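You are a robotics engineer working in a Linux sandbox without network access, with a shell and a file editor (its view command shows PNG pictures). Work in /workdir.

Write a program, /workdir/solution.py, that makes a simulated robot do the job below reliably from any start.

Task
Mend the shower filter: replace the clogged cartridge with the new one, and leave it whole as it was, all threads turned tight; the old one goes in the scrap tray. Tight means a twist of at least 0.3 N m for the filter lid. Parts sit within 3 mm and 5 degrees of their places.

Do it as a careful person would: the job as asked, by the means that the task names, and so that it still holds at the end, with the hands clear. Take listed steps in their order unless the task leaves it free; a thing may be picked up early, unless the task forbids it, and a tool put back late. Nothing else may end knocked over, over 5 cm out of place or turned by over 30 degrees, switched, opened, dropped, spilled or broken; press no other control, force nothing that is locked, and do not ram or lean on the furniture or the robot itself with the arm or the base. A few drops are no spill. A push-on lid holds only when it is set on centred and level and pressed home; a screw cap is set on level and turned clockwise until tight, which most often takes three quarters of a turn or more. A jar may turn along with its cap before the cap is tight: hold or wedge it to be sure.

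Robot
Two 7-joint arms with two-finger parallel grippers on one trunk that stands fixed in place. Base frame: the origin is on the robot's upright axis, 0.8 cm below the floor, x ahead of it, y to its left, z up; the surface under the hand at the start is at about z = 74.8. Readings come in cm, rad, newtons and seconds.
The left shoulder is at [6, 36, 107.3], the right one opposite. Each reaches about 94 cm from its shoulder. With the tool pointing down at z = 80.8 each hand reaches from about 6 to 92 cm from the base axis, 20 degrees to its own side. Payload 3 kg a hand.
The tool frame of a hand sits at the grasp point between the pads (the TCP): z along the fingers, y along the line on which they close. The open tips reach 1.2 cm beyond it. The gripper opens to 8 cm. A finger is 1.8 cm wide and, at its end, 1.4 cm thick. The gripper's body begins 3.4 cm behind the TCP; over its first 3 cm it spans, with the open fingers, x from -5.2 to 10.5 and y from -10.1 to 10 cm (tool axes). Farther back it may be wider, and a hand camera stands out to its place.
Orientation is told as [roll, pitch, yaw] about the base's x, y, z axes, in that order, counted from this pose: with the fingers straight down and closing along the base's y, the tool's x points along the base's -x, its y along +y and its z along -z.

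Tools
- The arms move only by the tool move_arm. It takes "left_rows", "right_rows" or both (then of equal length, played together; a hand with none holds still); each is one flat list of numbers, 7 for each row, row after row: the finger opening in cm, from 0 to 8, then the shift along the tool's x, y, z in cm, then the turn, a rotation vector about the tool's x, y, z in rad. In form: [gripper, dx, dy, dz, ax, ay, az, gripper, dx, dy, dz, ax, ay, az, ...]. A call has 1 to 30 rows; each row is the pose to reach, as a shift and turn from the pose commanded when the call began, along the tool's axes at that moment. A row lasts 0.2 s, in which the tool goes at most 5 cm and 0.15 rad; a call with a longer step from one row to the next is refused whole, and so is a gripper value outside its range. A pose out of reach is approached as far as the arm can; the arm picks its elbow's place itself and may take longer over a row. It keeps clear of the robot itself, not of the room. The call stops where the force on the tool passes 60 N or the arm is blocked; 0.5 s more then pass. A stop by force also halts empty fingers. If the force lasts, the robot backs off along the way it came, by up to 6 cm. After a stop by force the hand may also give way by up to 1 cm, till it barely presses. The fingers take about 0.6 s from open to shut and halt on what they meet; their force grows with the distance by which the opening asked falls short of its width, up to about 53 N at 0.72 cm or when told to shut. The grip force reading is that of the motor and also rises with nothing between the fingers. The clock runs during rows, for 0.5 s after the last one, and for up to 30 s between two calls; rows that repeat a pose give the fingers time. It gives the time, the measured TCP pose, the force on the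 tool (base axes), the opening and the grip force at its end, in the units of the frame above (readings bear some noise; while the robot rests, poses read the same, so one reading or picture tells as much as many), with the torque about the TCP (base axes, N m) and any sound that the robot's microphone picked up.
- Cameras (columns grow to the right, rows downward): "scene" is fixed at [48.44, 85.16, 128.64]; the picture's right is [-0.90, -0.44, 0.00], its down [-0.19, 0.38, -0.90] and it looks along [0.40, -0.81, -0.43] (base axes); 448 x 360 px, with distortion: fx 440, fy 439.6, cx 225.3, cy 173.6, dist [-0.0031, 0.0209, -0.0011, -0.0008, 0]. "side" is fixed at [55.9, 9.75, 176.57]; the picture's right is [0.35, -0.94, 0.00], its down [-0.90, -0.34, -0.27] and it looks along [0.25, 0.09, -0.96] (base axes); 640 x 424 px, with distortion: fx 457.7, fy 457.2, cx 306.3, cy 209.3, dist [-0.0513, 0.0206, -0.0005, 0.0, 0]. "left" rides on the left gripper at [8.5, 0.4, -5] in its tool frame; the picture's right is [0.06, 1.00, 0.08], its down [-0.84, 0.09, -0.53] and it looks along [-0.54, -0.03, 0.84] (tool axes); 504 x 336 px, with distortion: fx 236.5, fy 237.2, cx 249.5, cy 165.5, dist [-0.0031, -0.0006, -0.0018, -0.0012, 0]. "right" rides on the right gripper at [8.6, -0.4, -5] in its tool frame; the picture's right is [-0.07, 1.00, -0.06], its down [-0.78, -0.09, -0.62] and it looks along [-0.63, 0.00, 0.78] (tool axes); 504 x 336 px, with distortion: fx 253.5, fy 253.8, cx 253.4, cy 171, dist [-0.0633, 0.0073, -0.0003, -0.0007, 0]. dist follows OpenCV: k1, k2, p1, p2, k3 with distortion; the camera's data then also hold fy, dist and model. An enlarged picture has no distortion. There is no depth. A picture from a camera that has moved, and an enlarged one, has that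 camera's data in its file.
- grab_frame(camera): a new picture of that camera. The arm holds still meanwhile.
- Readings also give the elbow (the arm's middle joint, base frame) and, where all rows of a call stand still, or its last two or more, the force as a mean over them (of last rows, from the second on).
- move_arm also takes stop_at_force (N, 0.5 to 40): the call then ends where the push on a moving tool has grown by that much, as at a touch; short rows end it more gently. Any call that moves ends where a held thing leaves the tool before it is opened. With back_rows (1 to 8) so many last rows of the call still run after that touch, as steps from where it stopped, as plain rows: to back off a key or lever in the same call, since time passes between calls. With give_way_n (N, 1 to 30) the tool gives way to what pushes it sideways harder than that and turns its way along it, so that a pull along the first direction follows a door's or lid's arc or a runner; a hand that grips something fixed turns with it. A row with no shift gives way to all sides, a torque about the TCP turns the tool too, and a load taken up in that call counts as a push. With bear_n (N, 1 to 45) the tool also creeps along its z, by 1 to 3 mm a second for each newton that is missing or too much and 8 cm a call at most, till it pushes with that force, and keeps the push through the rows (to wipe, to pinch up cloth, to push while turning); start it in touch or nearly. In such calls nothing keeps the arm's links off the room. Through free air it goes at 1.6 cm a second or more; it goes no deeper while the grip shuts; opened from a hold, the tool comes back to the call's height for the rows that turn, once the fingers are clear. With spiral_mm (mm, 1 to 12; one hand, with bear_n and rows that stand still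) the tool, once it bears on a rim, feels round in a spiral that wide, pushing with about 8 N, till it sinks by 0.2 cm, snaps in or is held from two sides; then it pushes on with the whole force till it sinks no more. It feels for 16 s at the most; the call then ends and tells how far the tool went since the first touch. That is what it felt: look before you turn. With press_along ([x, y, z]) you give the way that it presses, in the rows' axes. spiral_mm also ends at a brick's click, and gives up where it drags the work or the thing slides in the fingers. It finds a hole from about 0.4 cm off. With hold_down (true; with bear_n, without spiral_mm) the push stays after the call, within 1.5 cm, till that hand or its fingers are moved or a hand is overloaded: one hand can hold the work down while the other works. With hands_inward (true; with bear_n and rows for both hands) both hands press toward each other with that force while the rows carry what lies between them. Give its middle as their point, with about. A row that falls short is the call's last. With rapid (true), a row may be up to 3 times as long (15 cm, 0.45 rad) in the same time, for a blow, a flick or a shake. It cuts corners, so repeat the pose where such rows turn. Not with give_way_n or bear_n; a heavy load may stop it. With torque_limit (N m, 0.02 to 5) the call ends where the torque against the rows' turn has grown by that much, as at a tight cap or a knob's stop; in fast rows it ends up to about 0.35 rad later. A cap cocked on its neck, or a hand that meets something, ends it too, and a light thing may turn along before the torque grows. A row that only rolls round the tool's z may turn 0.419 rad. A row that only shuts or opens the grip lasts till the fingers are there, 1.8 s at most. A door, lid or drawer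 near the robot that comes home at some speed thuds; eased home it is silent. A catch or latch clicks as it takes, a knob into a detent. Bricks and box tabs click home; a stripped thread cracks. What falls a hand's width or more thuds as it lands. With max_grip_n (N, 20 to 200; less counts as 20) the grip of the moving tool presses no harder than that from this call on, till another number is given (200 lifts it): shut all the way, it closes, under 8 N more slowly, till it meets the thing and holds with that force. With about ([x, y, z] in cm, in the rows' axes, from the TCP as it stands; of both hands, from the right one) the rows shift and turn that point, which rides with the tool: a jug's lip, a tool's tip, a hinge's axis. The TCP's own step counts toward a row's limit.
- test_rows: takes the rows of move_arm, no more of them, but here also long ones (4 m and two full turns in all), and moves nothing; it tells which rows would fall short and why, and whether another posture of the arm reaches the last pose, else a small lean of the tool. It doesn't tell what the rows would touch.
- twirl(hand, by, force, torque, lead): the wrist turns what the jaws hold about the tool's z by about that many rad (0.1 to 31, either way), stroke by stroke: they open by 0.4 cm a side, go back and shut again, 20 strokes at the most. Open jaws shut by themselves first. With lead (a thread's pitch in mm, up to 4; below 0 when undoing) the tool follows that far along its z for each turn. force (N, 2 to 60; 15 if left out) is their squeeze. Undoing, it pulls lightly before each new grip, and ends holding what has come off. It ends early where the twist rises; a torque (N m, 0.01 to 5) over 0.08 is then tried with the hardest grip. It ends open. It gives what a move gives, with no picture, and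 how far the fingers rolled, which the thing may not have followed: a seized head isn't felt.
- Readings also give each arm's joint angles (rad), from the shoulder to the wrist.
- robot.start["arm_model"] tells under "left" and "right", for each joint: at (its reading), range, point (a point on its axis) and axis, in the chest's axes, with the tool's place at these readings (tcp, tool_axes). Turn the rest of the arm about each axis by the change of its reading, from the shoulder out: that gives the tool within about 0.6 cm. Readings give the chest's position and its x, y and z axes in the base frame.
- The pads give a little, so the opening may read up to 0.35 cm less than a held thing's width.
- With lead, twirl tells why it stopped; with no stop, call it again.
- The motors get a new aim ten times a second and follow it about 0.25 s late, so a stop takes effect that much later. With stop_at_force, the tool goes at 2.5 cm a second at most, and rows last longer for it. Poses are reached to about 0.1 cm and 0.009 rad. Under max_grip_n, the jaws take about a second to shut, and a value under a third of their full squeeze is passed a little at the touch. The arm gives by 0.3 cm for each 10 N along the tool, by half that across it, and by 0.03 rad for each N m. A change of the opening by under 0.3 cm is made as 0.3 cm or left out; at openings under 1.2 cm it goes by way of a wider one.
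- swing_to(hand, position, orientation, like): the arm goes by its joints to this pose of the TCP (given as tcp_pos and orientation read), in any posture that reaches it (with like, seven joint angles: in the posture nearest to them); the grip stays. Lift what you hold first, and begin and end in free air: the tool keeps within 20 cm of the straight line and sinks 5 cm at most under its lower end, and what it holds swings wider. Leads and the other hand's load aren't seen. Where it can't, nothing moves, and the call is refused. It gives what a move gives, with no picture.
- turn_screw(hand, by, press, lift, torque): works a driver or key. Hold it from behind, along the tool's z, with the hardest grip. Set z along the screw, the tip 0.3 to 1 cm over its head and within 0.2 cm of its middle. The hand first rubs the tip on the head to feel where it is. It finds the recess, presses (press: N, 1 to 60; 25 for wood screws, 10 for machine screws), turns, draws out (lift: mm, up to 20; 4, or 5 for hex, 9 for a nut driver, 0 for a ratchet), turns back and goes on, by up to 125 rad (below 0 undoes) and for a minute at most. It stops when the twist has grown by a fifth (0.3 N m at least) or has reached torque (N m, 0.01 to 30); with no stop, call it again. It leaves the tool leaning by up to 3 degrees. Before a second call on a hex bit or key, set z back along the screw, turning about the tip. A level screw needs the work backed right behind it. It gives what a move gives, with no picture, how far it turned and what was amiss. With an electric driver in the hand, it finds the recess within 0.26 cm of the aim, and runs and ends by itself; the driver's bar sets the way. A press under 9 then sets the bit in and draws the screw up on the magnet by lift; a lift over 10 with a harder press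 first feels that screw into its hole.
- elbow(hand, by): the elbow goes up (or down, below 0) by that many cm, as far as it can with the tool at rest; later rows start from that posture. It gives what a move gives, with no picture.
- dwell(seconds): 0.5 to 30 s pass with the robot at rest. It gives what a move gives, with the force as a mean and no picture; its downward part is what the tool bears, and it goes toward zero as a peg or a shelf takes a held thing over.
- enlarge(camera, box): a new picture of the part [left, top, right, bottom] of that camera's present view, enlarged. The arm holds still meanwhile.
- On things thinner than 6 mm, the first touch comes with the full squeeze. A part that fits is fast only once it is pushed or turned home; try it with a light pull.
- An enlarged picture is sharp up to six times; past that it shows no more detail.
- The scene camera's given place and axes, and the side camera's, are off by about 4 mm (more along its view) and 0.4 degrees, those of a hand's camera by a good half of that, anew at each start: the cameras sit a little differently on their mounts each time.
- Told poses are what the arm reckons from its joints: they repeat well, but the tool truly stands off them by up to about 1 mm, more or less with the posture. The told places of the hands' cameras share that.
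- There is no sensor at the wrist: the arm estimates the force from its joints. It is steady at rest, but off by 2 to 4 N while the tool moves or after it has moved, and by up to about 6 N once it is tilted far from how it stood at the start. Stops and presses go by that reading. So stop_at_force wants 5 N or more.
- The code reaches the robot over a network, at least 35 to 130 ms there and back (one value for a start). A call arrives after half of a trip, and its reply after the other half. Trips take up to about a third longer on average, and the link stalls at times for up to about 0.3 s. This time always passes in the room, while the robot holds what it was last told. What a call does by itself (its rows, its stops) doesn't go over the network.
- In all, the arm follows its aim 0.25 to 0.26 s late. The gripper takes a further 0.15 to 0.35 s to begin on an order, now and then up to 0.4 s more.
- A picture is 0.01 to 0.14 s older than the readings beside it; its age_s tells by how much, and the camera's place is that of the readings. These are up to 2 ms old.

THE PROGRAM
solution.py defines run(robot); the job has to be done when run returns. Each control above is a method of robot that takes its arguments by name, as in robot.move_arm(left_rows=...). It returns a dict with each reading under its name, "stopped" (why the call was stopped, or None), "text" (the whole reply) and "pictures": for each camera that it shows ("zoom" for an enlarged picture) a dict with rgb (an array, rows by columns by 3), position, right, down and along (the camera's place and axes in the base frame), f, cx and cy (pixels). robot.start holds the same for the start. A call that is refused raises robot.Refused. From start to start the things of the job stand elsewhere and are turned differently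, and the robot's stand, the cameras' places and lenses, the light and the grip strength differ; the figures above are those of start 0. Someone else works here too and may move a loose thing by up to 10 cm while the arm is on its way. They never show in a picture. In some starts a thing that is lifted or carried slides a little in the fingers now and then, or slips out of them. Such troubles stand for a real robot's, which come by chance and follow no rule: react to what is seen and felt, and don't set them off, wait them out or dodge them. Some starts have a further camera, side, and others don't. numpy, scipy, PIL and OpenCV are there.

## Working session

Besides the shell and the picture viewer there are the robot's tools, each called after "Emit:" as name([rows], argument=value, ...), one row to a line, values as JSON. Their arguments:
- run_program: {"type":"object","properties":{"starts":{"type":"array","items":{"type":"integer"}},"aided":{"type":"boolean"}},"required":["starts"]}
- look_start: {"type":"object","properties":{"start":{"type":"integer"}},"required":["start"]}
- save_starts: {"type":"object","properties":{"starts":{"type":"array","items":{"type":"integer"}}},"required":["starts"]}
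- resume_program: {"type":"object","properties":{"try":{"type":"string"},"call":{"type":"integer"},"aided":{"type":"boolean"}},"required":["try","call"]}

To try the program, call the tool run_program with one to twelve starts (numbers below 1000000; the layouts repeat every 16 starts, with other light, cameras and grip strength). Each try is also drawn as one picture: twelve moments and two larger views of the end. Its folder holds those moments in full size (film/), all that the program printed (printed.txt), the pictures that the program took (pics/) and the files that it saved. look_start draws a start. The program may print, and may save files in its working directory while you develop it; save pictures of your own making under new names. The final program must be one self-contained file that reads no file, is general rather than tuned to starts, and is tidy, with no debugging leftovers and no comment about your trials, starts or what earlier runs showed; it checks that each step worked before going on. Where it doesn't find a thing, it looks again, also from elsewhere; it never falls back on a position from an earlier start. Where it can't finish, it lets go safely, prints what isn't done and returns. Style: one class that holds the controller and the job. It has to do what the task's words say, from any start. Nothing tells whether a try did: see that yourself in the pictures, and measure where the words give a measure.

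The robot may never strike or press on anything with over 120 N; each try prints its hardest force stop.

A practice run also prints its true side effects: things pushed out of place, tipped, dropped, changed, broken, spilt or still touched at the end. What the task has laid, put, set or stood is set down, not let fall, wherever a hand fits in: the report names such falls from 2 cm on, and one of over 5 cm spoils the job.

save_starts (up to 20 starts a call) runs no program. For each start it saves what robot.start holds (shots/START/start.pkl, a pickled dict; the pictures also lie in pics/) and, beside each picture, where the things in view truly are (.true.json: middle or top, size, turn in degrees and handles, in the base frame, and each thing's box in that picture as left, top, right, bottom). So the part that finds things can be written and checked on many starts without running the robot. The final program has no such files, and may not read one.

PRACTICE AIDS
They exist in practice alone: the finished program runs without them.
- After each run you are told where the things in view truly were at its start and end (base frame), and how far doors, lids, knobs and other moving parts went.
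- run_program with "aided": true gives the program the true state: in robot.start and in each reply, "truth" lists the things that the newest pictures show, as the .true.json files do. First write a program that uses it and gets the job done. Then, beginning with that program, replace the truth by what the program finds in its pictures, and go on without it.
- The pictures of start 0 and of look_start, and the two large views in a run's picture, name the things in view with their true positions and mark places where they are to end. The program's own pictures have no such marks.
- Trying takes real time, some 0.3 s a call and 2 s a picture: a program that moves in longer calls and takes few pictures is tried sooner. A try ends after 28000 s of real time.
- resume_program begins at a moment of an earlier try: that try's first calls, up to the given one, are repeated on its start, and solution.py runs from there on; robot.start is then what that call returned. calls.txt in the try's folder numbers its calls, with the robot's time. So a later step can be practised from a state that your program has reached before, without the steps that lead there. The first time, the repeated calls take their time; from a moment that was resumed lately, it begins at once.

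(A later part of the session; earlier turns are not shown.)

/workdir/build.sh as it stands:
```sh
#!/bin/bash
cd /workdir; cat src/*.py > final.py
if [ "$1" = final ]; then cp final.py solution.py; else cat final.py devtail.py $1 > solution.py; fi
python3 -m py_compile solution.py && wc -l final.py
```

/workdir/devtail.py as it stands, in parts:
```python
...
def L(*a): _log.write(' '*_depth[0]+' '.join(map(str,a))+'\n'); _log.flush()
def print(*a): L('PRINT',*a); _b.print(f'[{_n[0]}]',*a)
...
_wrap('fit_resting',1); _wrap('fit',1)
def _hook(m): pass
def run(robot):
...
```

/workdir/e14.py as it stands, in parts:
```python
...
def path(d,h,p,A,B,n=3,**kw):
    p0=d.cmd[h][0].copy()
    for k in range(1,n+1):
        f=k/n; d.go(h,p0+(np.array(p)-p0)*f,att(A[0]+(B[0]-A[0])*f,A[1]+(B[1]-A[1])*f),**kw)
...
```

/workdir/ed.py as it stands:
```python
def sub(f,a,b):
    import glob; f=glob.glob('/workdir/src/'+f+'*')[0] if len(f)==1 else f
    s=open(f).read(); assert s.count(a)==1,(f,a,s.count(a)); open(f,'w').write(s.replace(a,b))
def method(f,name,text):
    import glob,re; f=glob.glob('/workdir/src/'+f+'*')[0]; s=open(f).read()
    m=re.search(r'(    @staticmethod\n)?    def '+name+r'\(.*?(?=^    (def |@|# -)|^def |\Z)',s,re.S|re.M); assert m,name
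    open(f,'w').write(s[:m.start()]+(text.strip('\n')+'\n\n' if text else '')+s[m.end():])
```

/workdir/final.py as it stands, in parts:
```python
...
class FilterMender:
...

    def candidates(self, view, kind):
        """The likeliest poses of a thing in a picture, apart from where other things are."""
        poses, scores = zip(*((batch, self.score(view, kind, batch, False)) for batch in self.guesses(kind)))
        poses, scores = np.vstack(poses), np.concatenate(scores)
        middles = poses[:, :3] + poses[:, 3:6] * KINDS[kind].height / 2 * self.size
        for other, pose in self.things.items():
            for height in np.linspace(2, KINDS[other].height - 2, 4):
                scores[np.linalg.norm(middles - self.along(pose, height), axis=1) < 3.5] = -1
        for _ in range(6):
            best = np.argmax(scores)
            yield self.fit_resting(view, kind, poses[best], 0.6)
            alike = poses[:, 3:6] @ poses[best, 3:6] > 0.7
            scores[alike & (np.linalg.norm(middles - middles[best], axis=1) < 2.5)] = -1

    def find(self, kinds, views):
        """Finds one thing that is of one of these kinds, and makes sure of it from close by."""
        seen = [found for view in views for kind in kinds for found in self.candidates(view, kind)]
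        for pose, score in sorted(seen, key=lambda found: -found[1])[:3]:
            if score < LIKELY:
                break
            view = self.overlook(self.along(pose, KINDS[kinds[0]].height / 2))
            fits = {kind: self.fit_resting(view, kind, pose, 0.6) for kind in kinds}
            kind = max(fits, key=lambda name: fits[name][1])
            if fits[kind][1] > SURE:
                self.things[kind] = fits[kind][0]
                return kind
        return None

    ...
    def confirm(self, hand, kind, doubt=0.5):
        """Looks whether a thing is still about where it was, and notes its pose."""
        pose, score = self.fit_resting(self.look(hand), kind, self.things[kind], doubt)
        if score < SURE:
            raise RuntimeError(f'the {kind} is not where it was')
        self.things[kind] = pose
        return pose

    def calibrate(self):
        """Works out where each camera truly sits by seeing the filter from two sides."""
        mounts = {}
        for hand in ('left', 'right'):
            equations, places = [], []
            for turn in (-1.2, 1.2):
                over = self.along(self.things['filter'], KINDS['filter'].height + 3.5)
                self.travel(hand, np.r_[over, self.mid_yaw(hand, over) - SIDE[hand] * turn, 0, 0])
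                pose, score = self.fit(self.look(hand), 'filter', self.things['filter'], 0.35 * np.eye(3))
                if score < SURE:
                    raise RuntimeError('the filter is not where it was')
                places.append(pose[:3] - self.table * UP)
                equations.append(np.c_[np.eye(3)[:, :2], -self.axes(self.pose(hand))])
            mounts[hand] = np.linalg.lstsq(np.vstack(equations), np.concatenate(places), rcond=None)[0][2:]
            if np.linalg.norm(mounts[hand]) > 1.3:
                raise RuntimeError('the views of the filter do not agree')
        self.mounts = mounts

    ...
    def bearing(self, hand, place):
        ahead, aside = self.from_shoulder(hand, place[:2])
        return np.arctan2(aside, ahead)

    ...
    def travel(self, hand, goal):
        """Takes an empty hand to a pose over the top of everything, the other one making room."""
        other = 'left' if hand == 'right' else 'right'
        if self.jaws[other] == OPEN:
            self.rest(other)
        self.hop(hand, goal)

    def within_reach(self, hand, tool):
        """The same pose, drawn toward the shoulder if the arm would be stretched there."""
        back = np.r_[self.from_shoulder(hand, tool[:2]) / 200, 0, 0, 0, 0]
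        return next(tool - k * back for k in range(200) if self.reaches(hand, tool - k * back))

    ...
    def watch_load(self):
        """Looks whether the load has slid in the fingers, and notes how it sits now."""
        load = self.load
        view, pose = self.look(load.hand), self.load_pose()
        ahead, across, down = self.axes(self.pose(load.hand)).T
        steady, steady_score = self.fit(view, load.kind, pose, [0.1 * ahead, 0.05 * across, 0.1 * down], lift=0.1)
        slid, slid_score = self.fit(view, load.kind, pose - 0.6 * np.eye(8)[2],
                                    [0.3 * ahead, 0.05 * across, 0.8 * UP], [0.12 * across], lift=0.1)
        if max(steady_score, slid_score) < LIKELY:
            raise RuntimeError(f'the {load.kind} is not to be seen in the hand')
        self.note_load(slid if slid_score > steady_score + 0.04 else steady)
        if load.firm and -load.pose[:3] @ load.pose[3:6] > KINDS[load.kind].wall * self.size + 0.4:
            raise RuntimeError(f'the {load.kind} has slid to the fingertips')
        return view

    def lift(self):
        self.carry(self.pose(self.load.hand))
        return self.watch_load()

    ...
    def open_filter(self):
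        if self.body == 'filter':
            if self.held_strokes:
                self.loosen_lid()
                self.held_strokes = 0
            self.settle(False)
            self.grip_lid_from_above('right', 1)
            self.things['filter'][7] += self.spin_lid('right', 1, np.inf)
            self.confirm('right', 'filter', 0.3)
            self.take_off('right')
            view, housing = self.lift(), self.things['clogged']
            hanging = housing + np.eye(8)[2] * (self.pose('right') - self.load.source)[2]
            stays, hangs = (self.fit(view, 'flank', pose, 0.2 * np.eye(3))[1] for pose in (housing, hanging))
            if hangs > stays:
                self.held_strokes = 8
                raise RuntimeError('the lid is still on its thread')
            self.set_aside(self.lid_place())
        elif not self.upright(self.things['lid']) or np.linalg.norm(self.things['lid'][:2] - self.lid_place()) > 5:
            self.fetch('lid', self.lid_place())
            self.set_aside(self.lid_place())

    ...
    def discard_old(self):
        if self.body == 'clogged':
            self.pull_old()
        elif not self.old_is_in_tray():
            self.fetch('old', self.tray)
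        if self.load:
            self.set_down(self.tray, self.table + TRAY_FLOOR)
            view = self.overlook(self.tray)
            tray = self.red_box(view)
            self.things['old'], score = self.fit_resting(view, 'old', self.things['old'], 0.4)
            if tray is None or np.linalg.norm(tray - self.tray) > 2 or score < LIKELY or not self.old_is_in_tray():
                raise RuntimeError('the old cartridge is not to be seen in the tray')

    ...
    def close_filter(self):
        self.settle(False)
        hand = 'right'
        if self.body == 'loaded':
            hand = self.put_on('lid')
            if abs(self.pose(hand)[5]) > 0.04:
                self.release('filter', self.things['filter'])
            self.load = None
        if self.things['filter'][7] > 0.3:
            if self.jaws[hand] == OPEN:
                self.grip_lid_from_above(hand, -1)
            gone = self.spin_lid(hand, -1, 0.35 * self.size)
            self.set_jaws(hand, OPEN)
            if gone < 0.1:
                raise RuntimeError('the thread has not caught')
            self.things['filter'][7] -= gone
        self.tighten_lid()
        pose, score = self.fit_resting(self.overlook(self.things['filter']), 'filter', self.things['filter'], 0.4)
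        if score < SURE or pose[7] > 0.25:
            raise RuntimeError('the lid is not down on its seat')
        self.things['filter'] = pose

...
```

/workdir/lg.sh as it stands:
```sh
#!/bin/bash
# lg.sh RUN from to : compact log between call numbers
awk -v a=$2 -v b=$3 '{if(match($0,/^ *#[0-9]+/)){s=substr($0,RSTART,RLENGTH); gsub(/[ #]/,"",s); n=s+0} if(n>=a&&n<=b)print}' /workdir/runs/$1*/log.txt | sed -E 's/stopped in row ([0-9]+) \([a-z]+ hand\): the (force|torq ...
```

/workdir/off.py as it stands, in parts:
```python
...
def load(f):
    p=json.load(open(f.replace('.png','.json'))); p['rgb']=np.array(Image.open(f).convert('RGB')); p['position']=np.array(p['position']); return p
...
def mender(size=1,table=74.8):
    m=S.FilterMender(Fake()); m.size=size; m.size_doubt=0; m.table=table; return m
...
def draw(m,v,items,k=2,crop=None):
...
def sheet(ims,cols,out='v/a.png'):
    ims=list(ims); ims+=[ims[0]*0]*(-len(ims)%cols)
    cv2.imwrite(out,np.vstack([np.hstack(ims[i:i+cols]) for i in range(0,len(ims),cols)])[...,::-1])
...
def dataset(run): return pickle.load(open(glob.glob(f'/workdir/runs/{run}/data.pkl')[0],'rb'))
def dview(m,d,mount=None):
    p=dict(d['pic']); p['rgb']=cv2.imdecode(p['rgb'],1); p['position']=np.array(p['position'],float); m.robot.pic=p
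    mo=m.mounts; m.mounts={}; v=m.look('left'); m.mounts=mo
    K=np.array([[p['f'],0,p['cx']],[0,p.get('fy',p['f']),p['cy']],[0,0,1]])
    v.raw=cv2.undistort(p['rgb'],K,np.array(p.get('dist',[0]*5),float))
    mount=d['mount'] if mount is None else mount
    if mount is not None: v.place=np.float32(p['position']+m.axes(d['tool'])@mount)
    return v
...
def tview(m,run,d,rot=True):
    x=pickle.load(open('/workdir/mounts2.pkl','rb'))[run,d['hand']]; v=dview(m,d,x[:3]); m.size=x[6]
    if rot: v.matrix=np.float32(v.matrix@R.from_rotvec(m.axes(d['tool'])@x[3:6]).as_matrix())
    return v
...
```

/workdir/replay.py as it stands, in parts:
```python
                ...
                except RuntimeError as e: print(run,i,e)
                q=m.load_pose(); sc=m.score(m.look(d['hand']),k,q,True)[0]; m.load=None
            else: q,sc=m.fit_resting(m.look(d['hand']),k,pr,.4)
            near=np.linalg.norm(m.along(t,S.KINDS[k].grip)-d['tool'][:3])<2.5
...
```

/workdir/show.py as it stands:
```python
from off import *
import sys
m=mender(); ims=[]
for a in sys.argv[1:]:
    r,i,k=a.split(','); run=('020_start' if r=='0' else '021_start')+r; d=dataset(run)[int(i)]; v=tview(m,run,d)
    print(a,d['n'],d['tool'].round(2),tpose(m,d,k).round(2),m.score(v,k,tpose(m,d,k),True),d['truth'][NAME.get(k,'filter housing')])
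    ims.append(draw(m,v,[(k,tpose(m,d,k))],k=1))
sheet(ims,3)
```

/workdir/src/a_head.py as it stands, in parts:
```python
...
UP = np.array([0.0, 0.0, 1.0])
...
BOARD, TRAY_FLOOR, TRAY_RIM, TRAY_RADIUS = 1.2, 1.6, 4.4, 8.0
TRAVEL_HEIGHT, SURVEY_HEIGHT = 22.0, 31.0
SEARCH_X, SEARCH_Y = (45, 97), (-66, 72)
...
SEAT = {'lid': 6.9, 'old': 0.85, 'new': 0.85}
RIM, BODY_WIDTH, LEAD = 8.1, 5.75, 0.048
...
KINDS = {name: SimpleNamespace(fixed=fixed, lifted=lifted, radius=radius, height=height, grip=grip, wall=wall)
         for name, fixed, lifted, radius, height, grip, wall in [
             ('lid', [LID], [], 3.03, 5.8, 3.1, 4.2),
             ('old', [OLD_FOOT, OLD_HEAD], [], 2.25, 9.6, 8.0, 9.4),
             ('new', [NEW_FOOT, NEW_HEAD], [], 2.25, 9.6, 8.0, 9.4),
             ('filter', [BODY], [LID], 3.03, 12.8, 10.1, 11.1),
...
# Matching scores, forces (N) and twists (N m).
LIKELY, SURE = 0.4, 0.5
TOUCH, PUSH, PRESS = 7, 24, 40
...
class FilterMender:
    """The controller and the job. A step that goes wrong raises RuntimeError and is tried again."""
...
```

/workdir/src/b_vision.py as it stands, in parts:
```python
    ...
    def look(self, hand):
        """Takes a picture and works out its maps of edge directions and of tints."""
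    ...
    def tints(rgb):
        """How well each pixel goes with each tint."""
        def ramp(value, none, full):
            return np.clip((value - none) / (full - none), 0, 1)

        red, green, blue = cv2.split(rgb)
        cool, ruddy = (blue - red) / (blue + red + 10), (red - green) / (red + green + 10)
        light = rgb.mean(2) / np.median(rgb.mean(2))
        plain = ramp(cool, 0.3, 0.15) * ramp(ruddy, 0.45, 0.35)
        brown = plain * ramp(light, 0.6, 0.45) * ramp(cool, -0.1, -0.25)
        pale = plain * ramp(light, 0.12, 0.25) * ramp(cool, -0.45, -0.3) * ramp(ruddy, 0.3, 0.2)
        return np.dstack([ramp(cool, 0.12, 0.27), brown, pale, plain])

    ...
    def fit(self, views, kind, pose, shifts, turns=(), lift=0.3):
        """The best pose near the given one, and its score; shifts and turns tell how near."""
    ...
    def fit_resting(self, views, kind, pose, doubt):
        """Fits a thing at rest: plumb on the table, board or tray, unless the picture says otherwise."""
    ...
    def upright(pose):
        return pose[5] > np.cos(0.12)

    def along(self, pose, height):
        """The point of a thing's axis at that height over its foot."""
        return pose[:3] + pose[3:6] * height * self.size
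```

```bash
cd /workdir && python3 - <<'EOF'
from ed import *
sub('b','ramp(cool, 0.3, 0.15)','ramp(cool, 0.22, 0.08)'); sub('b','ramp(cool, 0.12, 0.27)','ramp(cool, 0.02, 0.18)'); sub('b','ramp(cool, -0.45, -0.3)','ramp(cool, -0.42, -0.26)')
method('c','guesses','''
    def guesses(self, kind, spots):
        """Batches of poses in which a thing may have come to rest with its middle over these spots."""
        shape = KINDS[kind]
        postures = [(UP, shape.height / 2 + level) for level in (-BOARD / 3, 2 * BOARD / 3)]
        for heading in np.arange(0, np.pi if kind in ('old', 'new') else 2 * np.pi, np.pi / 12):
            flat = np.array([np.cos(heading), np.sin(heading), 0])
            postures.append((flat, shape.radius))
            if kind == 'lid':
                postures.append((0.54 * flat - 0.84 * UP, 2.5))  # on its stub and shoulder
        for axis, height in postures:
            foot = (self.table + BOARD / 3) * UP + (height * UP - axis * shape.height / 2) * self.size
            yield np.pad(spots, ((0, 0), (0, 6))) + np.r_[foot, axis, self.size, 0]
        if kind in SEAT and self.body != 'filter':
            perch = self.along(self.things[self.body], KINDS[self.body].height - 1)
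            poses = np.r_[perch, UP, self.size, 0] + self.random.normal(size=(3000, 8)) * [1, 1, 1, 0.25, 0.25, 0, 0, 0]
            poses[:, 3:6] /= np.linalg.norm(poses[:, 3:6], axis=1, keepdims=True)
            yield poses
''')
method('c','candidates','''
    def candidates(self, views, kind, spots):
        """The likeliest poses of a thing, apart from where other things are, as (score, kind, pose)."""
        batches = list(self.guesses(kind, np.array(list(spots), float)))
        poses = np.vstack(batches)
        scores = np.concatenate([self.score(views, kind, batch, False) for batch in batches])
        scores[poses[:, 5] < 1] *= 0.8
        middles = poses[:, :3] + poses[:, 3:6] * KINDS[kind].height / 2 * self.size
        for other, pose in self.things.items():
            for height in np.linspace(2, KINDS[other].height - 2, 4):
                scores[np.linalg.norm(middles - self.along(pose, height), axis=1) < 3.5] = -1
        for _ in range(6):
            best = np.argmax(scores)
            pose, score = self.fit_resting(views, kind, poses[best], 0.6)
            yield score * (1 if self.upright(pose) else 0.9) * (0.8 if kind == 'housing' else 1), kind, pose
            alike = poses[:, 3:6] @ poses[best, 3:6] > 0.7
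            scores[alike & (np.linalg.norm(middles - middles[best], axis=1) < 2.5)] = -1
''')
method('c','find','''
    def find(self, kinds, surveys):
        """Finds one thing that is of one of these kinds, and makes sure of it from two sides."""
        seen = [found for view in surveys for kind in kinds
                for found in self.candidates([view], kind, product(range(*SEARCH_X), range(*SEARCH_Y)))]
        visited = []
        for score, kind, pose in sorted(seen, key=lambda found: -found[0]):
            place = self.along(pose, KINDS[kind].height / 2)[:2]
            if score < FAINT or len(visited) == 3 or any(np.linalg.norm(place - other) < 3 for other in visited):
                continue
            visited.append(place)
            views = [self.overlook(place, side) for side in (-1, 1)]
            spots = place + np.array(list(product(np.arange(-4, 4.1, 0.5), repeat=2)))
            score, kind, pose = max((found for kind in kinds for found in self.candidates(views, kind, spots)),
                                    key=lambda found: found[0])
            if score > SURE:
                self.things[kind] = pose
                return kind
        return None
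''')
method('d','overlook','''
    def overlook(self, place, side=0):
        """A close view of a place from the nearer hand, from behind it or from one side of that."""
        hand = 'left' if place[1] > 0 else 'right'
        yaw = self.bearing(hand, place) + 0.9 * side
        spot = place[:2] - 3 * np.array([np.cos(yaw), np.sin(yaw)])
        self.travel(hand, self.within_reach(hand, np.r_[spot, self.table + TRAVEL_HEIGHT, yaw, 0, 0]))
        return self.look(hand)
''')
sub('a','LIKELY, SURE = 0.4, 0.5','FAINT, LIKELY, SURE = 0.12, 0.17, 0.25')
sub('c','self.fit_resting(self.look(hand), kind','self.fit_resting([self.look(hand)], kind')
sub('c',"self.fit(self.look(hand), 'filter'","self.fit([self.look(hand)], 'filter'")
sub('e','view, pose = self.look(load.hand), self','views, pose = [self.look(load.hand)], self')
sub('e','steady_score = self.fit(view,','steady_score = self.fit(views,'); sub('e','slid_score = self.fit(view,','slid_score = self.fit(views,'); sub('e','        return view\n','        return views\n')
sub('g','view, housing = self.lift()','views, housing = self.lift()'); sub('g',"self.fit(view, 'flank'","self.fit(views, 'flank'"); sub('g',"self.fit_resting(view, 'old'","self.fit_resting([view], 'old'")
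sub('g',"self.fit_resting(self.overlook(self.things['filter']),","self.fit_resting([self.overlook(self.things['filter'])],")
EOF
./build.sh; sed -i "s/m.score(m.look(d\['hand'\]),/m.score([m.look(d['hand'])],/; s/m.fit_resting(m.look(d\['hand'\]),/m.fit_resting([m.look(d['hand'])],/" replay.py; sed -i 's/m.score(v,/m.score([v],/' show.py; python3 replay.py
cat > cand.py <<'EOF'
from off import *
from itertools import product
import sys,time
np.set_printoptions(precision=1,suppress=True,linewidth=200)
for a in sys.argv[1:]:
    run,*I=a.split(','); D=dataset(run); d=D[int(I[0])]; m=mender(d['size'],d['table']); V=[tview(m,run,D[int(i)],False) for i in I]
    print(a,{k[:9]:(t['centre'],t['tilt']) for k,t in d['truth'].items() if 'board' not in k and 'leaf' not in k and 'tray' not in k})
    for k in ('filter','clogged','housing','loaded','lid','old','new'):
        t0=time.time(); C=sorted(m.candidates(V,k,product(range(*S.SEARCH_X),range(*S.SEARCH_Y))),key=lambda c:-c[0])
        print('  %8s'%k,*['%.2f %s %d|'%(s,m.along(p,S.KINDS[k].height/2),np.degrees(np.arccos(p[5]))) for s,_,p in C[:3]])
EOF
python3 cand.py 021_start4,19 021_start4,22,21 020_start0,20
```

```text
1076 final.py
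020_start0 size 1.0082508250825084 [-0.03 -0.00 -0.23] [ 0.09  0.01 -0.19]
021_start1 size 0.9702970297029703 [-0.11  0.05 -0.17] [-0.01  0.07 -0.06]
021_start3 size 0.8762376237623763 [-0.12  0.07  0.18] [-0.10  0.00  0.15]
021_start4 size 1.0148514851485149 [ 0.17 -0.01 -0.42] [ 0.13  0.07 -0.39]
021_start8 size 0.8910891089108912 [-0.10 -0.02  0.11] [-0.12  0.05 -0.13]
clogged confirm side         n 3 max [0.10 0.20 0.03 0.00 0.05] score 0.48-0.53 ('start8', 21)
filter close_fi far          n 3 max [0.03 0.10 0.03 0.00 0.25] score 0.50-0.56 ('start8', 51)
filter confirm far           n 8 max [0.07 0.07 0.13 0.00 0.15] score 0.42-0.59 ('start4', 15)
filter confirm near          n16 max [0.08 0.09 0.13 0.00 0.19] score 0.40-0.59 ('start1', 17)
filter confirm side          n 8 max [0.09 0.19 0.13 0.00 0.12] score 0.39-0.49 ('start8', 14)
filter watch_lo near         n 6 max [0.06 0.09 0.05 0.00 0.13] score 0.43-0.62 ('start1', 41)
flank <genexpr far           n 5 max [0.07 0.08 0.13 0.00 0.00] score 0.55-0.63 ('start4', 18)
flank put_on far             n 7 max [0.11 0.07 0.03 0.00 0.00] score 0.41-0.61 ('start8', 29)
lid confirm far              n 4 max [0.09 0.14 0.03 0.00 0.00] score 0.50-0.58 ('start3', 55)
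lid confirm near             n 8 max [0.16 0.18 0.14 0.01 0.00] score 0.36-0.55 ('start3', 56)
lid watch_lo near            n16 max [0.08 0.10 0.25 0.01 0.00] score 0.34-0.50 ('start4', 18)
loaded confirm far           n 3 max [0.04 0.03 0.03 0.00 0.10] score 0.49-0.59 ('start1', 31)
loaded confirm near          n 1 max [0.05 0.06 0.01 0.00 0.09] score 0.45-0.45 ('start1', 30)
new confirm far              n 3 max [0.08 0.07 0.13 0.00 0.00] score 0.47-0.52 ('start8', 26)
new confirm near             n 3 max [0.10 0.05 0.13 0.00 0.00] score 0.33-0.48 ('start8', 27)
new watch_lo near            n 8 max [0.16 0.05 0.23 0.00 0.00] score 0.28-0.52 ('start8', 28)
old confirm near             n 3 max [0.05 0.18 0.11 0.01 0.00] score 0.34-0.45 ('start8', 24)
old discard_ far             n 3 max [0.16 0.10 0.13 0.00 0.00] score 0.45-0.49 ('start3', 25)
old watch_lo near            n 2 max [0.11 0.09 0.14 0.00 0.00] score 0.50-0.52 ('start3', 23)
021_start4,19 {'new cartr': ([75.3, 31.4, 80.3], 0), 'filter li': ([62.1, -14.7, 77.2], 147), 'filter ho': ([66.5, 0.0, 78.5], 0), 'clogged c': ([66.5, 0.0, 80.1], 0)}
    filter 0.31 [73.4 36.6 78.2] 91| 0.21 [ 59.4 -14.3  77.8] 93| 0.18 [78. 38. 78.] 91|
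   clogged 0.36 [75.2 39.5 77.7] 90| 0.32 [78.3 43.3 76.8] 91| 0.32 [66.5  0.1 79.7] 0|
   housing 0.30 [79.4 42.6 77.6] 90| 0.29 [66.6  0.2 78.6] 0| 0.19 [79.5  9.4 78.5] 99|
    loaded 0.27 [74.4 36.  78.3] 91| 0.25 [ 58.7 -15.   79.7] 0| 0.22 [76.3 34.4 78.2] 85|
       lid 0.62 [ 61.6 -14.5  76.8] 165| 0.61 [ 61.7 -14.5  76.2] 159| 0.57 [ 61.4 -14.3  77.5] 165|
       old 0.37 [75.6 32.3 79.3] 0| 0.36 [77.1 40.  77.1] 88| 0.35 [79.1 43.4 77.4] 89|
       new 0.46 [ 60.5 -15.2  80.5] 19| 0.41 [76.3 33.4 79.3] 0| 0.39 [75.2 31.4 80.5] 0|
021_start4,22,21 {'new cartr': ([75.3, 31.4, 80.3], 0), 'filter li': ([62.1, -14.7, 77.2], 147), 'filter ho': ([66.5, 0.0, 78.5], 0), 'clogged c': ([66.5, 0.0, 80.1], 0)}
    filter 0.19 [ 58.9 -14.5  77.2] 89| 0.16 [76.4 27.9 77.9] 88| 0.14 [ 61.4 -11.8  77.6] 91|
   clogged 0.34 [66.4  0.1 79.7] 0| 0.14 [92.9  0.3 78.1] 92| 0.13 [75.6 24.5 78.1] 94|
   housing 0.32 [66.4  0.1 78.6] 0| 0.23 [76.7 25.6 77.8] 89| 0.21 [78.9  6.9 77.7] 93|
    loaded 0.15 [95.5 13.3 77.7] 89| 0.14 [75.9 23.6 78.4] 94| 0.12 [ 61.9 -11.9  78.2] 90|
       lid 0.52 [ 61.9 -14.1  77.4] 147| 0.32 [ 62.1 -15.   76.3] 146| 0.31 [ 61.6 -15.2  77.6] 103|
       old 0.14 [66.2  0.2 80.5] 0| 0.12 [83.  16.  77.6] 90| 0.11 [63.2  2.  80.5] 0|
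       new 0.21 [75.1 31.  80.5] 0| 0.20 [76.9 34.7 79.3] 0| 0.19 [ 60.1 -15.2  79.3] 17|
020_start0,20 {'new cartr': ([74.9, 33.3, 80.8], 0), 'filter li': ([63.4, -10.4, 77.7], 0), 'filter ho': ([64.5, 0.2, 78.9], 0), 'clogged c': ([64.5, 0.2, 80.4], 0)}
    filter 0.25 [ 62.1 -11.3  81.7] 12| 0.20 [ 63.5 -13.6  78.2] 92| 0.18 [60.6 -8.6 79.1] 96|
   clogged 0.51 [64.4  0.2 80.1] 0| 0.21 [69.3 15.3 77.4] 88| 0.21 [69.2  8.5 77. ] 72|
   housing 0.41 [64.4  0.2 78.9] 0| 0.22 [67.9 -5.9 78.5] 91| 0.22 [96.1 18.5 77.8] 89|
    loaded 0.38 [ 61.7 -11.2  80.8] 16| 0.38 [ 61.6 -11.3  81.4] 16| 0.29 [86.7 25.4 78.5] 100|
       lid 0.55 [ 63.3 -10.3  77.7] 0| 0.43 [ 63.2 -10.3  77.9] 151| 0.36 [ 62.9 -10.2  76.5] 153|
       old 0.27 [96.5 11.2 80.1] 22| 0.24 [64.9  0.7 79.6] 0| 0.18 [69.   2.7 77.2] 91|
       new 0.29 [ 60.5 -11.7  82.4] 7| 0.15 [ 61.4 -11.5  79.6] 0| 0.14 [80.4 21.1 77.6] 96|
```

```bash
cd /workdir && python3 - <<'EOF'
from ed import *
sub('c','''        for other, pose in self.things.items():
            for height in np.linspace(2, KINDS[other].height - 2, 4):
                scores[np.linalg.norm(middles - self.along(pose, height), axis=1) < 3.5] = -1
''','''        low = middles[:, 2] < self.table + RIM
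        for other, pose in self.things.items():
            for height in np.linspace(2, KINDS[other].height - 2, 4):
                scores[low & (np.hypot(*(middles - self.along(pose, height)).T[:2]) < 3.5)] = -1
''')
sub('c','''        seen = [found for view in surveys for kind in kinds
                for found in self.candidates([view], kind, product(range(*SEARCH_X), range(*SEARCH_Y)))]
        visited = []
''','''        seen, visited = [], []
        for view, kind in product(surveys, kinds):
            seen += self.candidates([view], kind, product(range(*SEARCH_X), view.place[1] + np.arange(-32, 33)))
''')
sub('a','0.12, 0.17, 0.25','0.14, 0.19, 0.27')
sub('devtail.py',"def _hook(m): pass",'''_cand=FilterMender.candidates
def _c(self,views,kind,spots):
    r=sorted(_cand(self,views,kind,spots),key=lambda c:-c[0]); L('cand',len(views),kind,*['%.2f %s %d|'%(s,self.along(p,KINDS[k].height/2).round(1),np.degrees(np.arccos(p[5]))) for s,k,p in r[:3]]); return r
FilterMender.candidates=_c
def _hook(m): pass''')
EOF
./build.sh; cat > sm.sh <<'EOF'
#!/bin/bash
# sm.sh RUN : steps, setbacks and stock only
for d in /workdir/runs/$1*; do echo "== $d"; awk '{if(match($0,/^ *#[0-9]+/)){s=substr($0,RSTART,RLENGTH); gsub(/[ #]/,"",s); n=s} else if($0~/PRINT|^> [^l]|Error|real|spin_lid 0|spin_lid -/){sub(/^ +/,""); printf "%s %s; ", n, substr($0,1,130)}}' $d/log.txt; echo; done
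EOF
chmod +x sm.sh
```

```text
1077 final.py
```

Emit:
run_program(starts=[0,2,3,4,5,8], aided=true)

```text
start 0: the program ran to its end; ended at 648 s after 290 calls; force stops 0; side effects: none; picture: runs/022_start0/film.png
truly, at the start (base frame, cm): new cartridge middle [74.9, 33.3, 80.8], turned -83.0 degrees; filter lid middle [78.9, 15.1, 86.1], turned -121.0 degrees; scrap tray top [82.0, -5.0, 76.4], turned 97.0 degrees; scrap tray middle [82.0, -5.0, 77.6], turned 97.0 degrees; filter housing middle [78.9, 15.1, 80.1], turned -74.0 degrees
truly, at the end (base frame, cm): new cartridge middle [79.2, 15.1, 81.6], turned -96.0 degrees; filter lid middle [79.1, 15.2, 85.8], turned -69.0 degrees; clogged cartridge middle [82.3, -4.8, 81.2], turned -48.0 degrees; scrap tray top [82.0, -5.0, 76.4], turned 97.0 degrees; filter housing middle [79.1, 15.2, 80.1], turned -43.0 degrees; shower filter kit board middle [81.0, 12.8, 75.4], turned -83.0 degrees; scrap tray middle [82.0, -5.0, 77.6], turned 97.0 degrees
[290] The filter is mended.

start 2: the program ran to its end; ended at 723 s after 320 calls; force stops 0; side effects: none; picture: runs/022_start2/film.png
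truly, at the start (base frame, cm): new cartridge middle [82.5, 22.1, 80.6], turned -123.0 degrees; filter lid middle [80.1, 5.9, 85.3], turned -106.0 degrees; scrap tray top [84.3, -12.0, 76.5], turned 87.0 degrees; filter housing middle [80.1, 5.9, 79.9], turned -106.0 degrees; scrap tray middle [84.3, -12.0, 77.7], turned 87.0 degrees
truly, at the end (base frame, cm): new cartridge middle [80.2, 5.9, 81.4], turned -155.0 degrees; filter lid middle [80.2, 5.9, 85.3], turned -132.0 degrees; clogged cartridge middle [84.5, -12.0, 81.0], turned -12.0 degrees; scrap tray top [84.3, -12.0, 76.5], turned 87.0 degrees; filter housing middle [80.2, 5.9, 79.9], turned -26.0 degrees; scrap tray middle [84.3, -12.0, 77.7], turned 87.0 degrees
[188] Setback: the lid is not where it was.
[320] The filter is mended.

start 3: the program ran to its end; ended at 731 s after 348 calls; force stops 0; side effects: none; picture: runs/022_start3/film.png
truly, at the start (base frame, cm): new cartridge middle [77.5, 32.2, 79.8], turned -42.0 degrees; filter lid middle [80.3, 14.0, 84.2], turned -85.0 degrees; scrap tray top [84.3, -2.3, 75.9], turned 97.0 degrees; scrap tray middle [84.3, -2.3, 76.9], turned 97.0 degrees; filter housing middle [80.3, 14.0, 79.1], turned -85.0 degrees
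truly, at the end (base frame, cm): new cartridge middle [80.3, 14.0, 80.5], turned -57.0 degrees; filter lid middle [80.3, 14.0, 84.2], turned -29.0 degrees; clogged cartridge middle [84.1, -2.4, 80.1], turned -76.0 degrees; scrap tray top [84.3, -2.3, 75.9], turned 97.0 degrees; filter housing middle [80.3, 14.0, 79.1], turned -39.0 degrees; shower filter kit board middle [82.7, 13.7, 74.9], turned -84.0 degrees
[164] Setback: the housing is not where it was.
[348] The filter is mended.

start 4: the program ran to its end; ended at 1129 s after 479 calls; force stops 0; side effects: filter housing was pushed out of place; picture: runs/022_start4/film.png
truly, at the start (base frame, cm): new cartridge middle [75.3, 31.4, 80.3], turned -102.0 degrees; filter lid middle [80.3, 11.8, 85.5], turned 15.0 degrees; scrap tray top [83.8, -3.6, 75.9], turned 97.0 degrees; scrap tray middle [83.8, -3.6, 77.0], turned 97.0 degrees; filter housing middle [80.3, 11.8, 79.6], turned -76.0 degrees; shower filter kit board middle [81.3, 14.1, 75.0], turned -83.0 degrees
truly, at the end (base frame, cm): new cartridge middle [75.3, 31.4, 80.3], turned -102.0 degrees; filter lid middle [64.2, -20.1, 77.4], turned 28.0 degrees; clogged cartridge middle [63.9, 1.5, 83.8], turned -44.0 degrees; scrap tray top [83.8, -3.6, 75.9], turned 97.0 degrees; shower filter kit board middle [81.3, 14.1, 75.0], turned -83.0 degrees; filter housing middle [63.9, 1.4, 78.5], turned -44.0 degrees
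[145] Setback: the old is not to be seen in the hand.
[184] Setback: the old is not where it was.
[214] Setback: the old is not where it was.
[244] Setback: the old is not where it was.
[274] Setback: the old is not where it was.
[304] Setback: the old is not where it was.
[338] Setback: the old is not where it was.
[372] Setback: the old is not where it was.
[406] Setback: the old is not where it was.
[478] Setback: the old is not where it was.
[479] Not done: putting the old cartridge in the tray, seating the new cartridge, screwing the lid tight, putting the filter back.

start 5: the program ran to its end; ended at 801 s after 355 calls; force stops 0; side effects: none; picture: runs/022_start5/film.png
truly, at the start (base frame, cm): new cartridge middle [79.8, 30.0, 79.4], turned -106.0 degrees; filter lid middle [79.2, 4.7, 84.8], turned 161.0 degrees; scrap tray top [82.2, -10.7, 74.9], turned 85.0 degrees; scrap tray middle [82.2, -10.7, 76.0], turned 85.0 degrees; filter housing middle [79.2, 4.7, 78.6], turned -91.0 degrees
truly, at the end (base frame, cm): new cartridge middle [79.2, 4.7, 80.2], turned -122.0 degrees; filter lid middle [79.2, 4.6, 84.6], turned 64.0 degrees; clogged cartridge middle [81.9, -10.9, 79.8], turned -90.0 degrees; scrap tray top [82.2, -10.7, 74.9], turned 85.0 degrees; scrap tray middle [82.2, -10.7, 76.0], turned 85.0 degrees; filter housing middle [79.2, 4.6, 78.6], turned -89.0 degrees; shower filter kit board middle [82.8, 5.9, 73.9], turned -89.0 degrees
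[177] Setback: the new cartridge is not in its seat.
[211] Setback: the lid is not where it was.
[355] The filter is mended.

start 8: the program ran to its end; ended at 623 s after 282 calls; force stops 0; side effects: none; picture: runs/022_start8/film.png
truly, at the start (base frame, cm): new cartridge middle [81.4, 13.1, 78.9], turned 65.0 degrees; filter lid middle [80.6, -5.6, 83.4], turned -91.0 degrees; scrap tray top [82.7, -21.6, 74.9], turned 85.0 degrees
truly, at the end (base frame, cm): new cartridge middle [80.6, -5.6, 79.6], turned 41.0 degrees; filter lid middle [80.6, -5.5, 83.4], turned 128.0 degrees; clogged cartridge middle [82.0, -21.7, 79.2], turned -64.0 degrees; scrap tray top [82.8, -21.6, 74.9], turned 85.0 degrees; scrap tray middle [82.8, -21.6, 76.0], turned 85.0 degrees; filter housing middle [80.6, -5.5, 78.2], turned -87.0 degrees
[282] The filter is mended.
```

```bash
cd /workdir && ./lg.sh 022_start4 128 186 220 | grep -v "^#.* n[0-9]* .* o [78]\.[0-9]* $" | head -70; python3 - <<'EOF'
import sys; sys.path.insert(0,'/workdir')
open('/workdir/pv.py','w').write('''from off import *
import sys
D=dataset(sys.argv[1]); ims=[]; m=mender()
for a in sys.argv[2:]:
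    d=min(D,key=lambda d:abs(d['n']-int(a))); v=dview(m,d); im=draw(m,v,[(f[0],f[2]) for f in d['fits']],k=1); cv2.putText(im,str(d['n']),(5,20),0,.6,(0,255,0)); ims.append(im)
sheet(ims,min(3,len(ims)))
''')
EOF
python3 pv.py 022_start4 136 145 154 155 158 184
```

```text
#128 t274.4 r n10 [64.14 -20.05 77.76] [0.004 0.0 -2.817] F [-2.9 0.1 1.0] tw 0.03 o 6.04 STOP3 force
> release lid [64.24 -20.02 74.44 -0.00 0.00 1.00 1.01 0.00]
#130 pic right
= fit_resting lid ([64.22 -20.01 74.39 -0.01 0.00 1.00 1.01 0.00],0.53) truth@130 [64.2 -20.1] foot 74.4 tilt 0 yaw 28.0
> discard_old
> pull_old
> hold_housing
#136 pic left
= fit_resting clogged ([63.93 1.19 74.51 UP 1.01 -0.21],0.42) truth@136 [64.0 1.4] foot 74.4 tilt 0 yaw -44.0 | part@136 foot 75.3 yaw -44.0
#139 t302.0 l n3 [63.86 1.63 80.01] [0.058 1.548 1.63] F [-2.0 1.4 1.3] tw 0.10 o 5.66 
#143 t313.6 r n3 [63.82 1.17 84.45] [-0.004 -0.601 1.576] F [-2.4 -2.1 1.2] tw 0.15 o 4.37 
#144 t316.4 r n11 [63.89 1.18 88.47] [-0.002 -0.598 1.574] F [-2.9 -1.0 -6.1] tw 0.04 o 4.37 
#145 pic right
= fit old ([63.91 1.45 79.13 -0.00 0.00 1.00 1.01 0.00],0.07) truth@145 [63.9 1.4] foot 79.3 tilt 0 yaw -44.0
= fit old ([63.90 1.78 80.01 -0.00 -0.02 1.00 1.01 0.00],0.19) truth@145 [63.9 1.4] foot 79.3 tilt 0 yaw -44.0
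PRINT Setback: the old is not to be seen in the hand.
> let_go
#146 t317.8 r n3 [63.89 1.18 88.48] [-0.002 -0.6 1.574] F [-2.7 -0.5 -4.7] tw 0.07 o 4.37 
#147 t318.9 r n3 [63.89 1.18 88.47] [-0.002 -0.6 1.574] F [-2.8 -0.4 -4.7] tw 0.06 o 4.37 
#148 t320.0 r n24 [63.86 1.18 88.36] [-0.004 -0.602 1.576] F [-1.4 0.3 -1.6] tw 0.03 o 4.37 STOP3 force
#149 t321.4 r n24 [63.87 1.19 88.25] [-0.004 -0.6 1.576] F [-2.2 -0.8 -1.4] tw 0.08 o 4.37 STOP4 force
> take_stock
#158 pic right
#159 pic left
> find (clogged,housing) (<>,<>)
cand 1 clogged 0.25 [63.8  1.5 79.8] 0| 0.21 [63.3  0.8 81. ] 0| 0.19 [48.   1.1 79.8] 0|
cand 1 housing 0.20 [ 63.3 -19.6  79.9] 8| 0.19 [79.3  9.6 78.4] 96| 0.19 [ 65.1 -19.3  78.1] 89|
cand 1 clogged 0.38 [64.1  1.1 81. ] 0| 0.32 [64.5  0.6 81. ] 0| 0.32 [64.6  0.5 81. ] 0|
cand 1 housing 0.32 [63.7  1.6 78.6] 0| 0.29 [68.3 -3.8 76.8] 89| 0.26 [95.6 40.4 78.6] 98|
#162 pic left
#164 pic left
cand 2 clogged 0.26 [63.9  1.5 79.8] 0| 0.26 [63.9  1.5 79.8] 0| 0.08 [65.7  2.  77.8] 90|
cand 2 housing 0.32 [63.9  1.5 78.6] 0| 0.10 [63.8 -0.3 78.1] 92| 0.10 [65.   1.4 77.6] 89|
= find housing
> find (lid) (<>,<>)
cand 1 lid 0.53 [ 64.2 -20.   77.5] 0| 0.42 [ 63.9 -19.9  77.8] 148| 0.36 [ 63.9 -19.7  75.9] 152|
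cand 1 lid 0.46 [83.6 36.  77.6] 134| 0.29 [97.1  9.8 78.4] 67| 0.29 [84.6 36.9 77.9] 83|
#167 pic right
#169 pic right
cand 2 lid 0.44 [ 64.2 -20.   77.5] 0| 0.35 [ 64.8 -20.4  76.2] 154| 0.29 [ 63.8 -20.4  76.1] 155|
= find lid
> find (new) (<>,<>)
cand 1 new 0.34 [ 61.6 -19.5  81.5] 11| 0.12 [80.5 15.9 77.9] 94| 0.10 [63.9  1.7 84.9] 15|
cand 1 new 0.47 [76.2 32.  79.4] 0| 0.45 [75.  31.3 80.6] 0| 0.24 [97.1 29.1 80.9] 20|
#172 pic left
#174 pic left
cand 2 new 0.38 [75.3 31.5 80.6] 0| 0.08 [79.  27.9 76.5] 83| 0.07 [76.6 29.8 77. ] 89|
= find new
> find (old) (<>,<>)
cand 1 old 0.52 [63.8  1.2 83.5] 36| 0.25 [66.7  4.8 80.4] 8| 0.23 [63.1  0.3 86.8] 18|
cand 1 old 0.38 [64.4  0.7 83.5] 11| 0.35 [64.1  1.2 84.5] 12| 0.27 [96.9 -8.9 77. ] 89|
#177 pic left
#179 pic left
cand 2 old 0.38 [64.   1.6 83.6] 1| 0.24 [63.5  3.8 87.4] 24| 0.20 [64.   1.5 87.1] 1|
= find old
> red_box <>
= red_box [83.40 -3.21]
#182 pic right
> red_box <>
= red_box [84.04 -3.26]
= stock housing {'housing': '[63.90 1.50 74.51 UP 1.01 0.00]' 'lid': '[64.16 -20.02 74.51 0.00 0.00 1.00 1.01 0.00]' 'new': '[75.26 31.48 75.71 0.00 0.00 1.00 1.01 0.00]' 'old': '[64.13 1.71 78.76 -0.02 -0.02 1.00 1.01 0
> discard_old
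> take old [84.04 -3.26] False
#184 pic right
= fit_resting old ([64.04 1.88 78.96 0.08 0.04 1.00 1.01 0.00],0.18) truth@184 [63.9 1.5] foot 79.0 tilt 0 yaw -44.0
PRINT Setback: the old is not where it was.
> let_go
> take_stock
```

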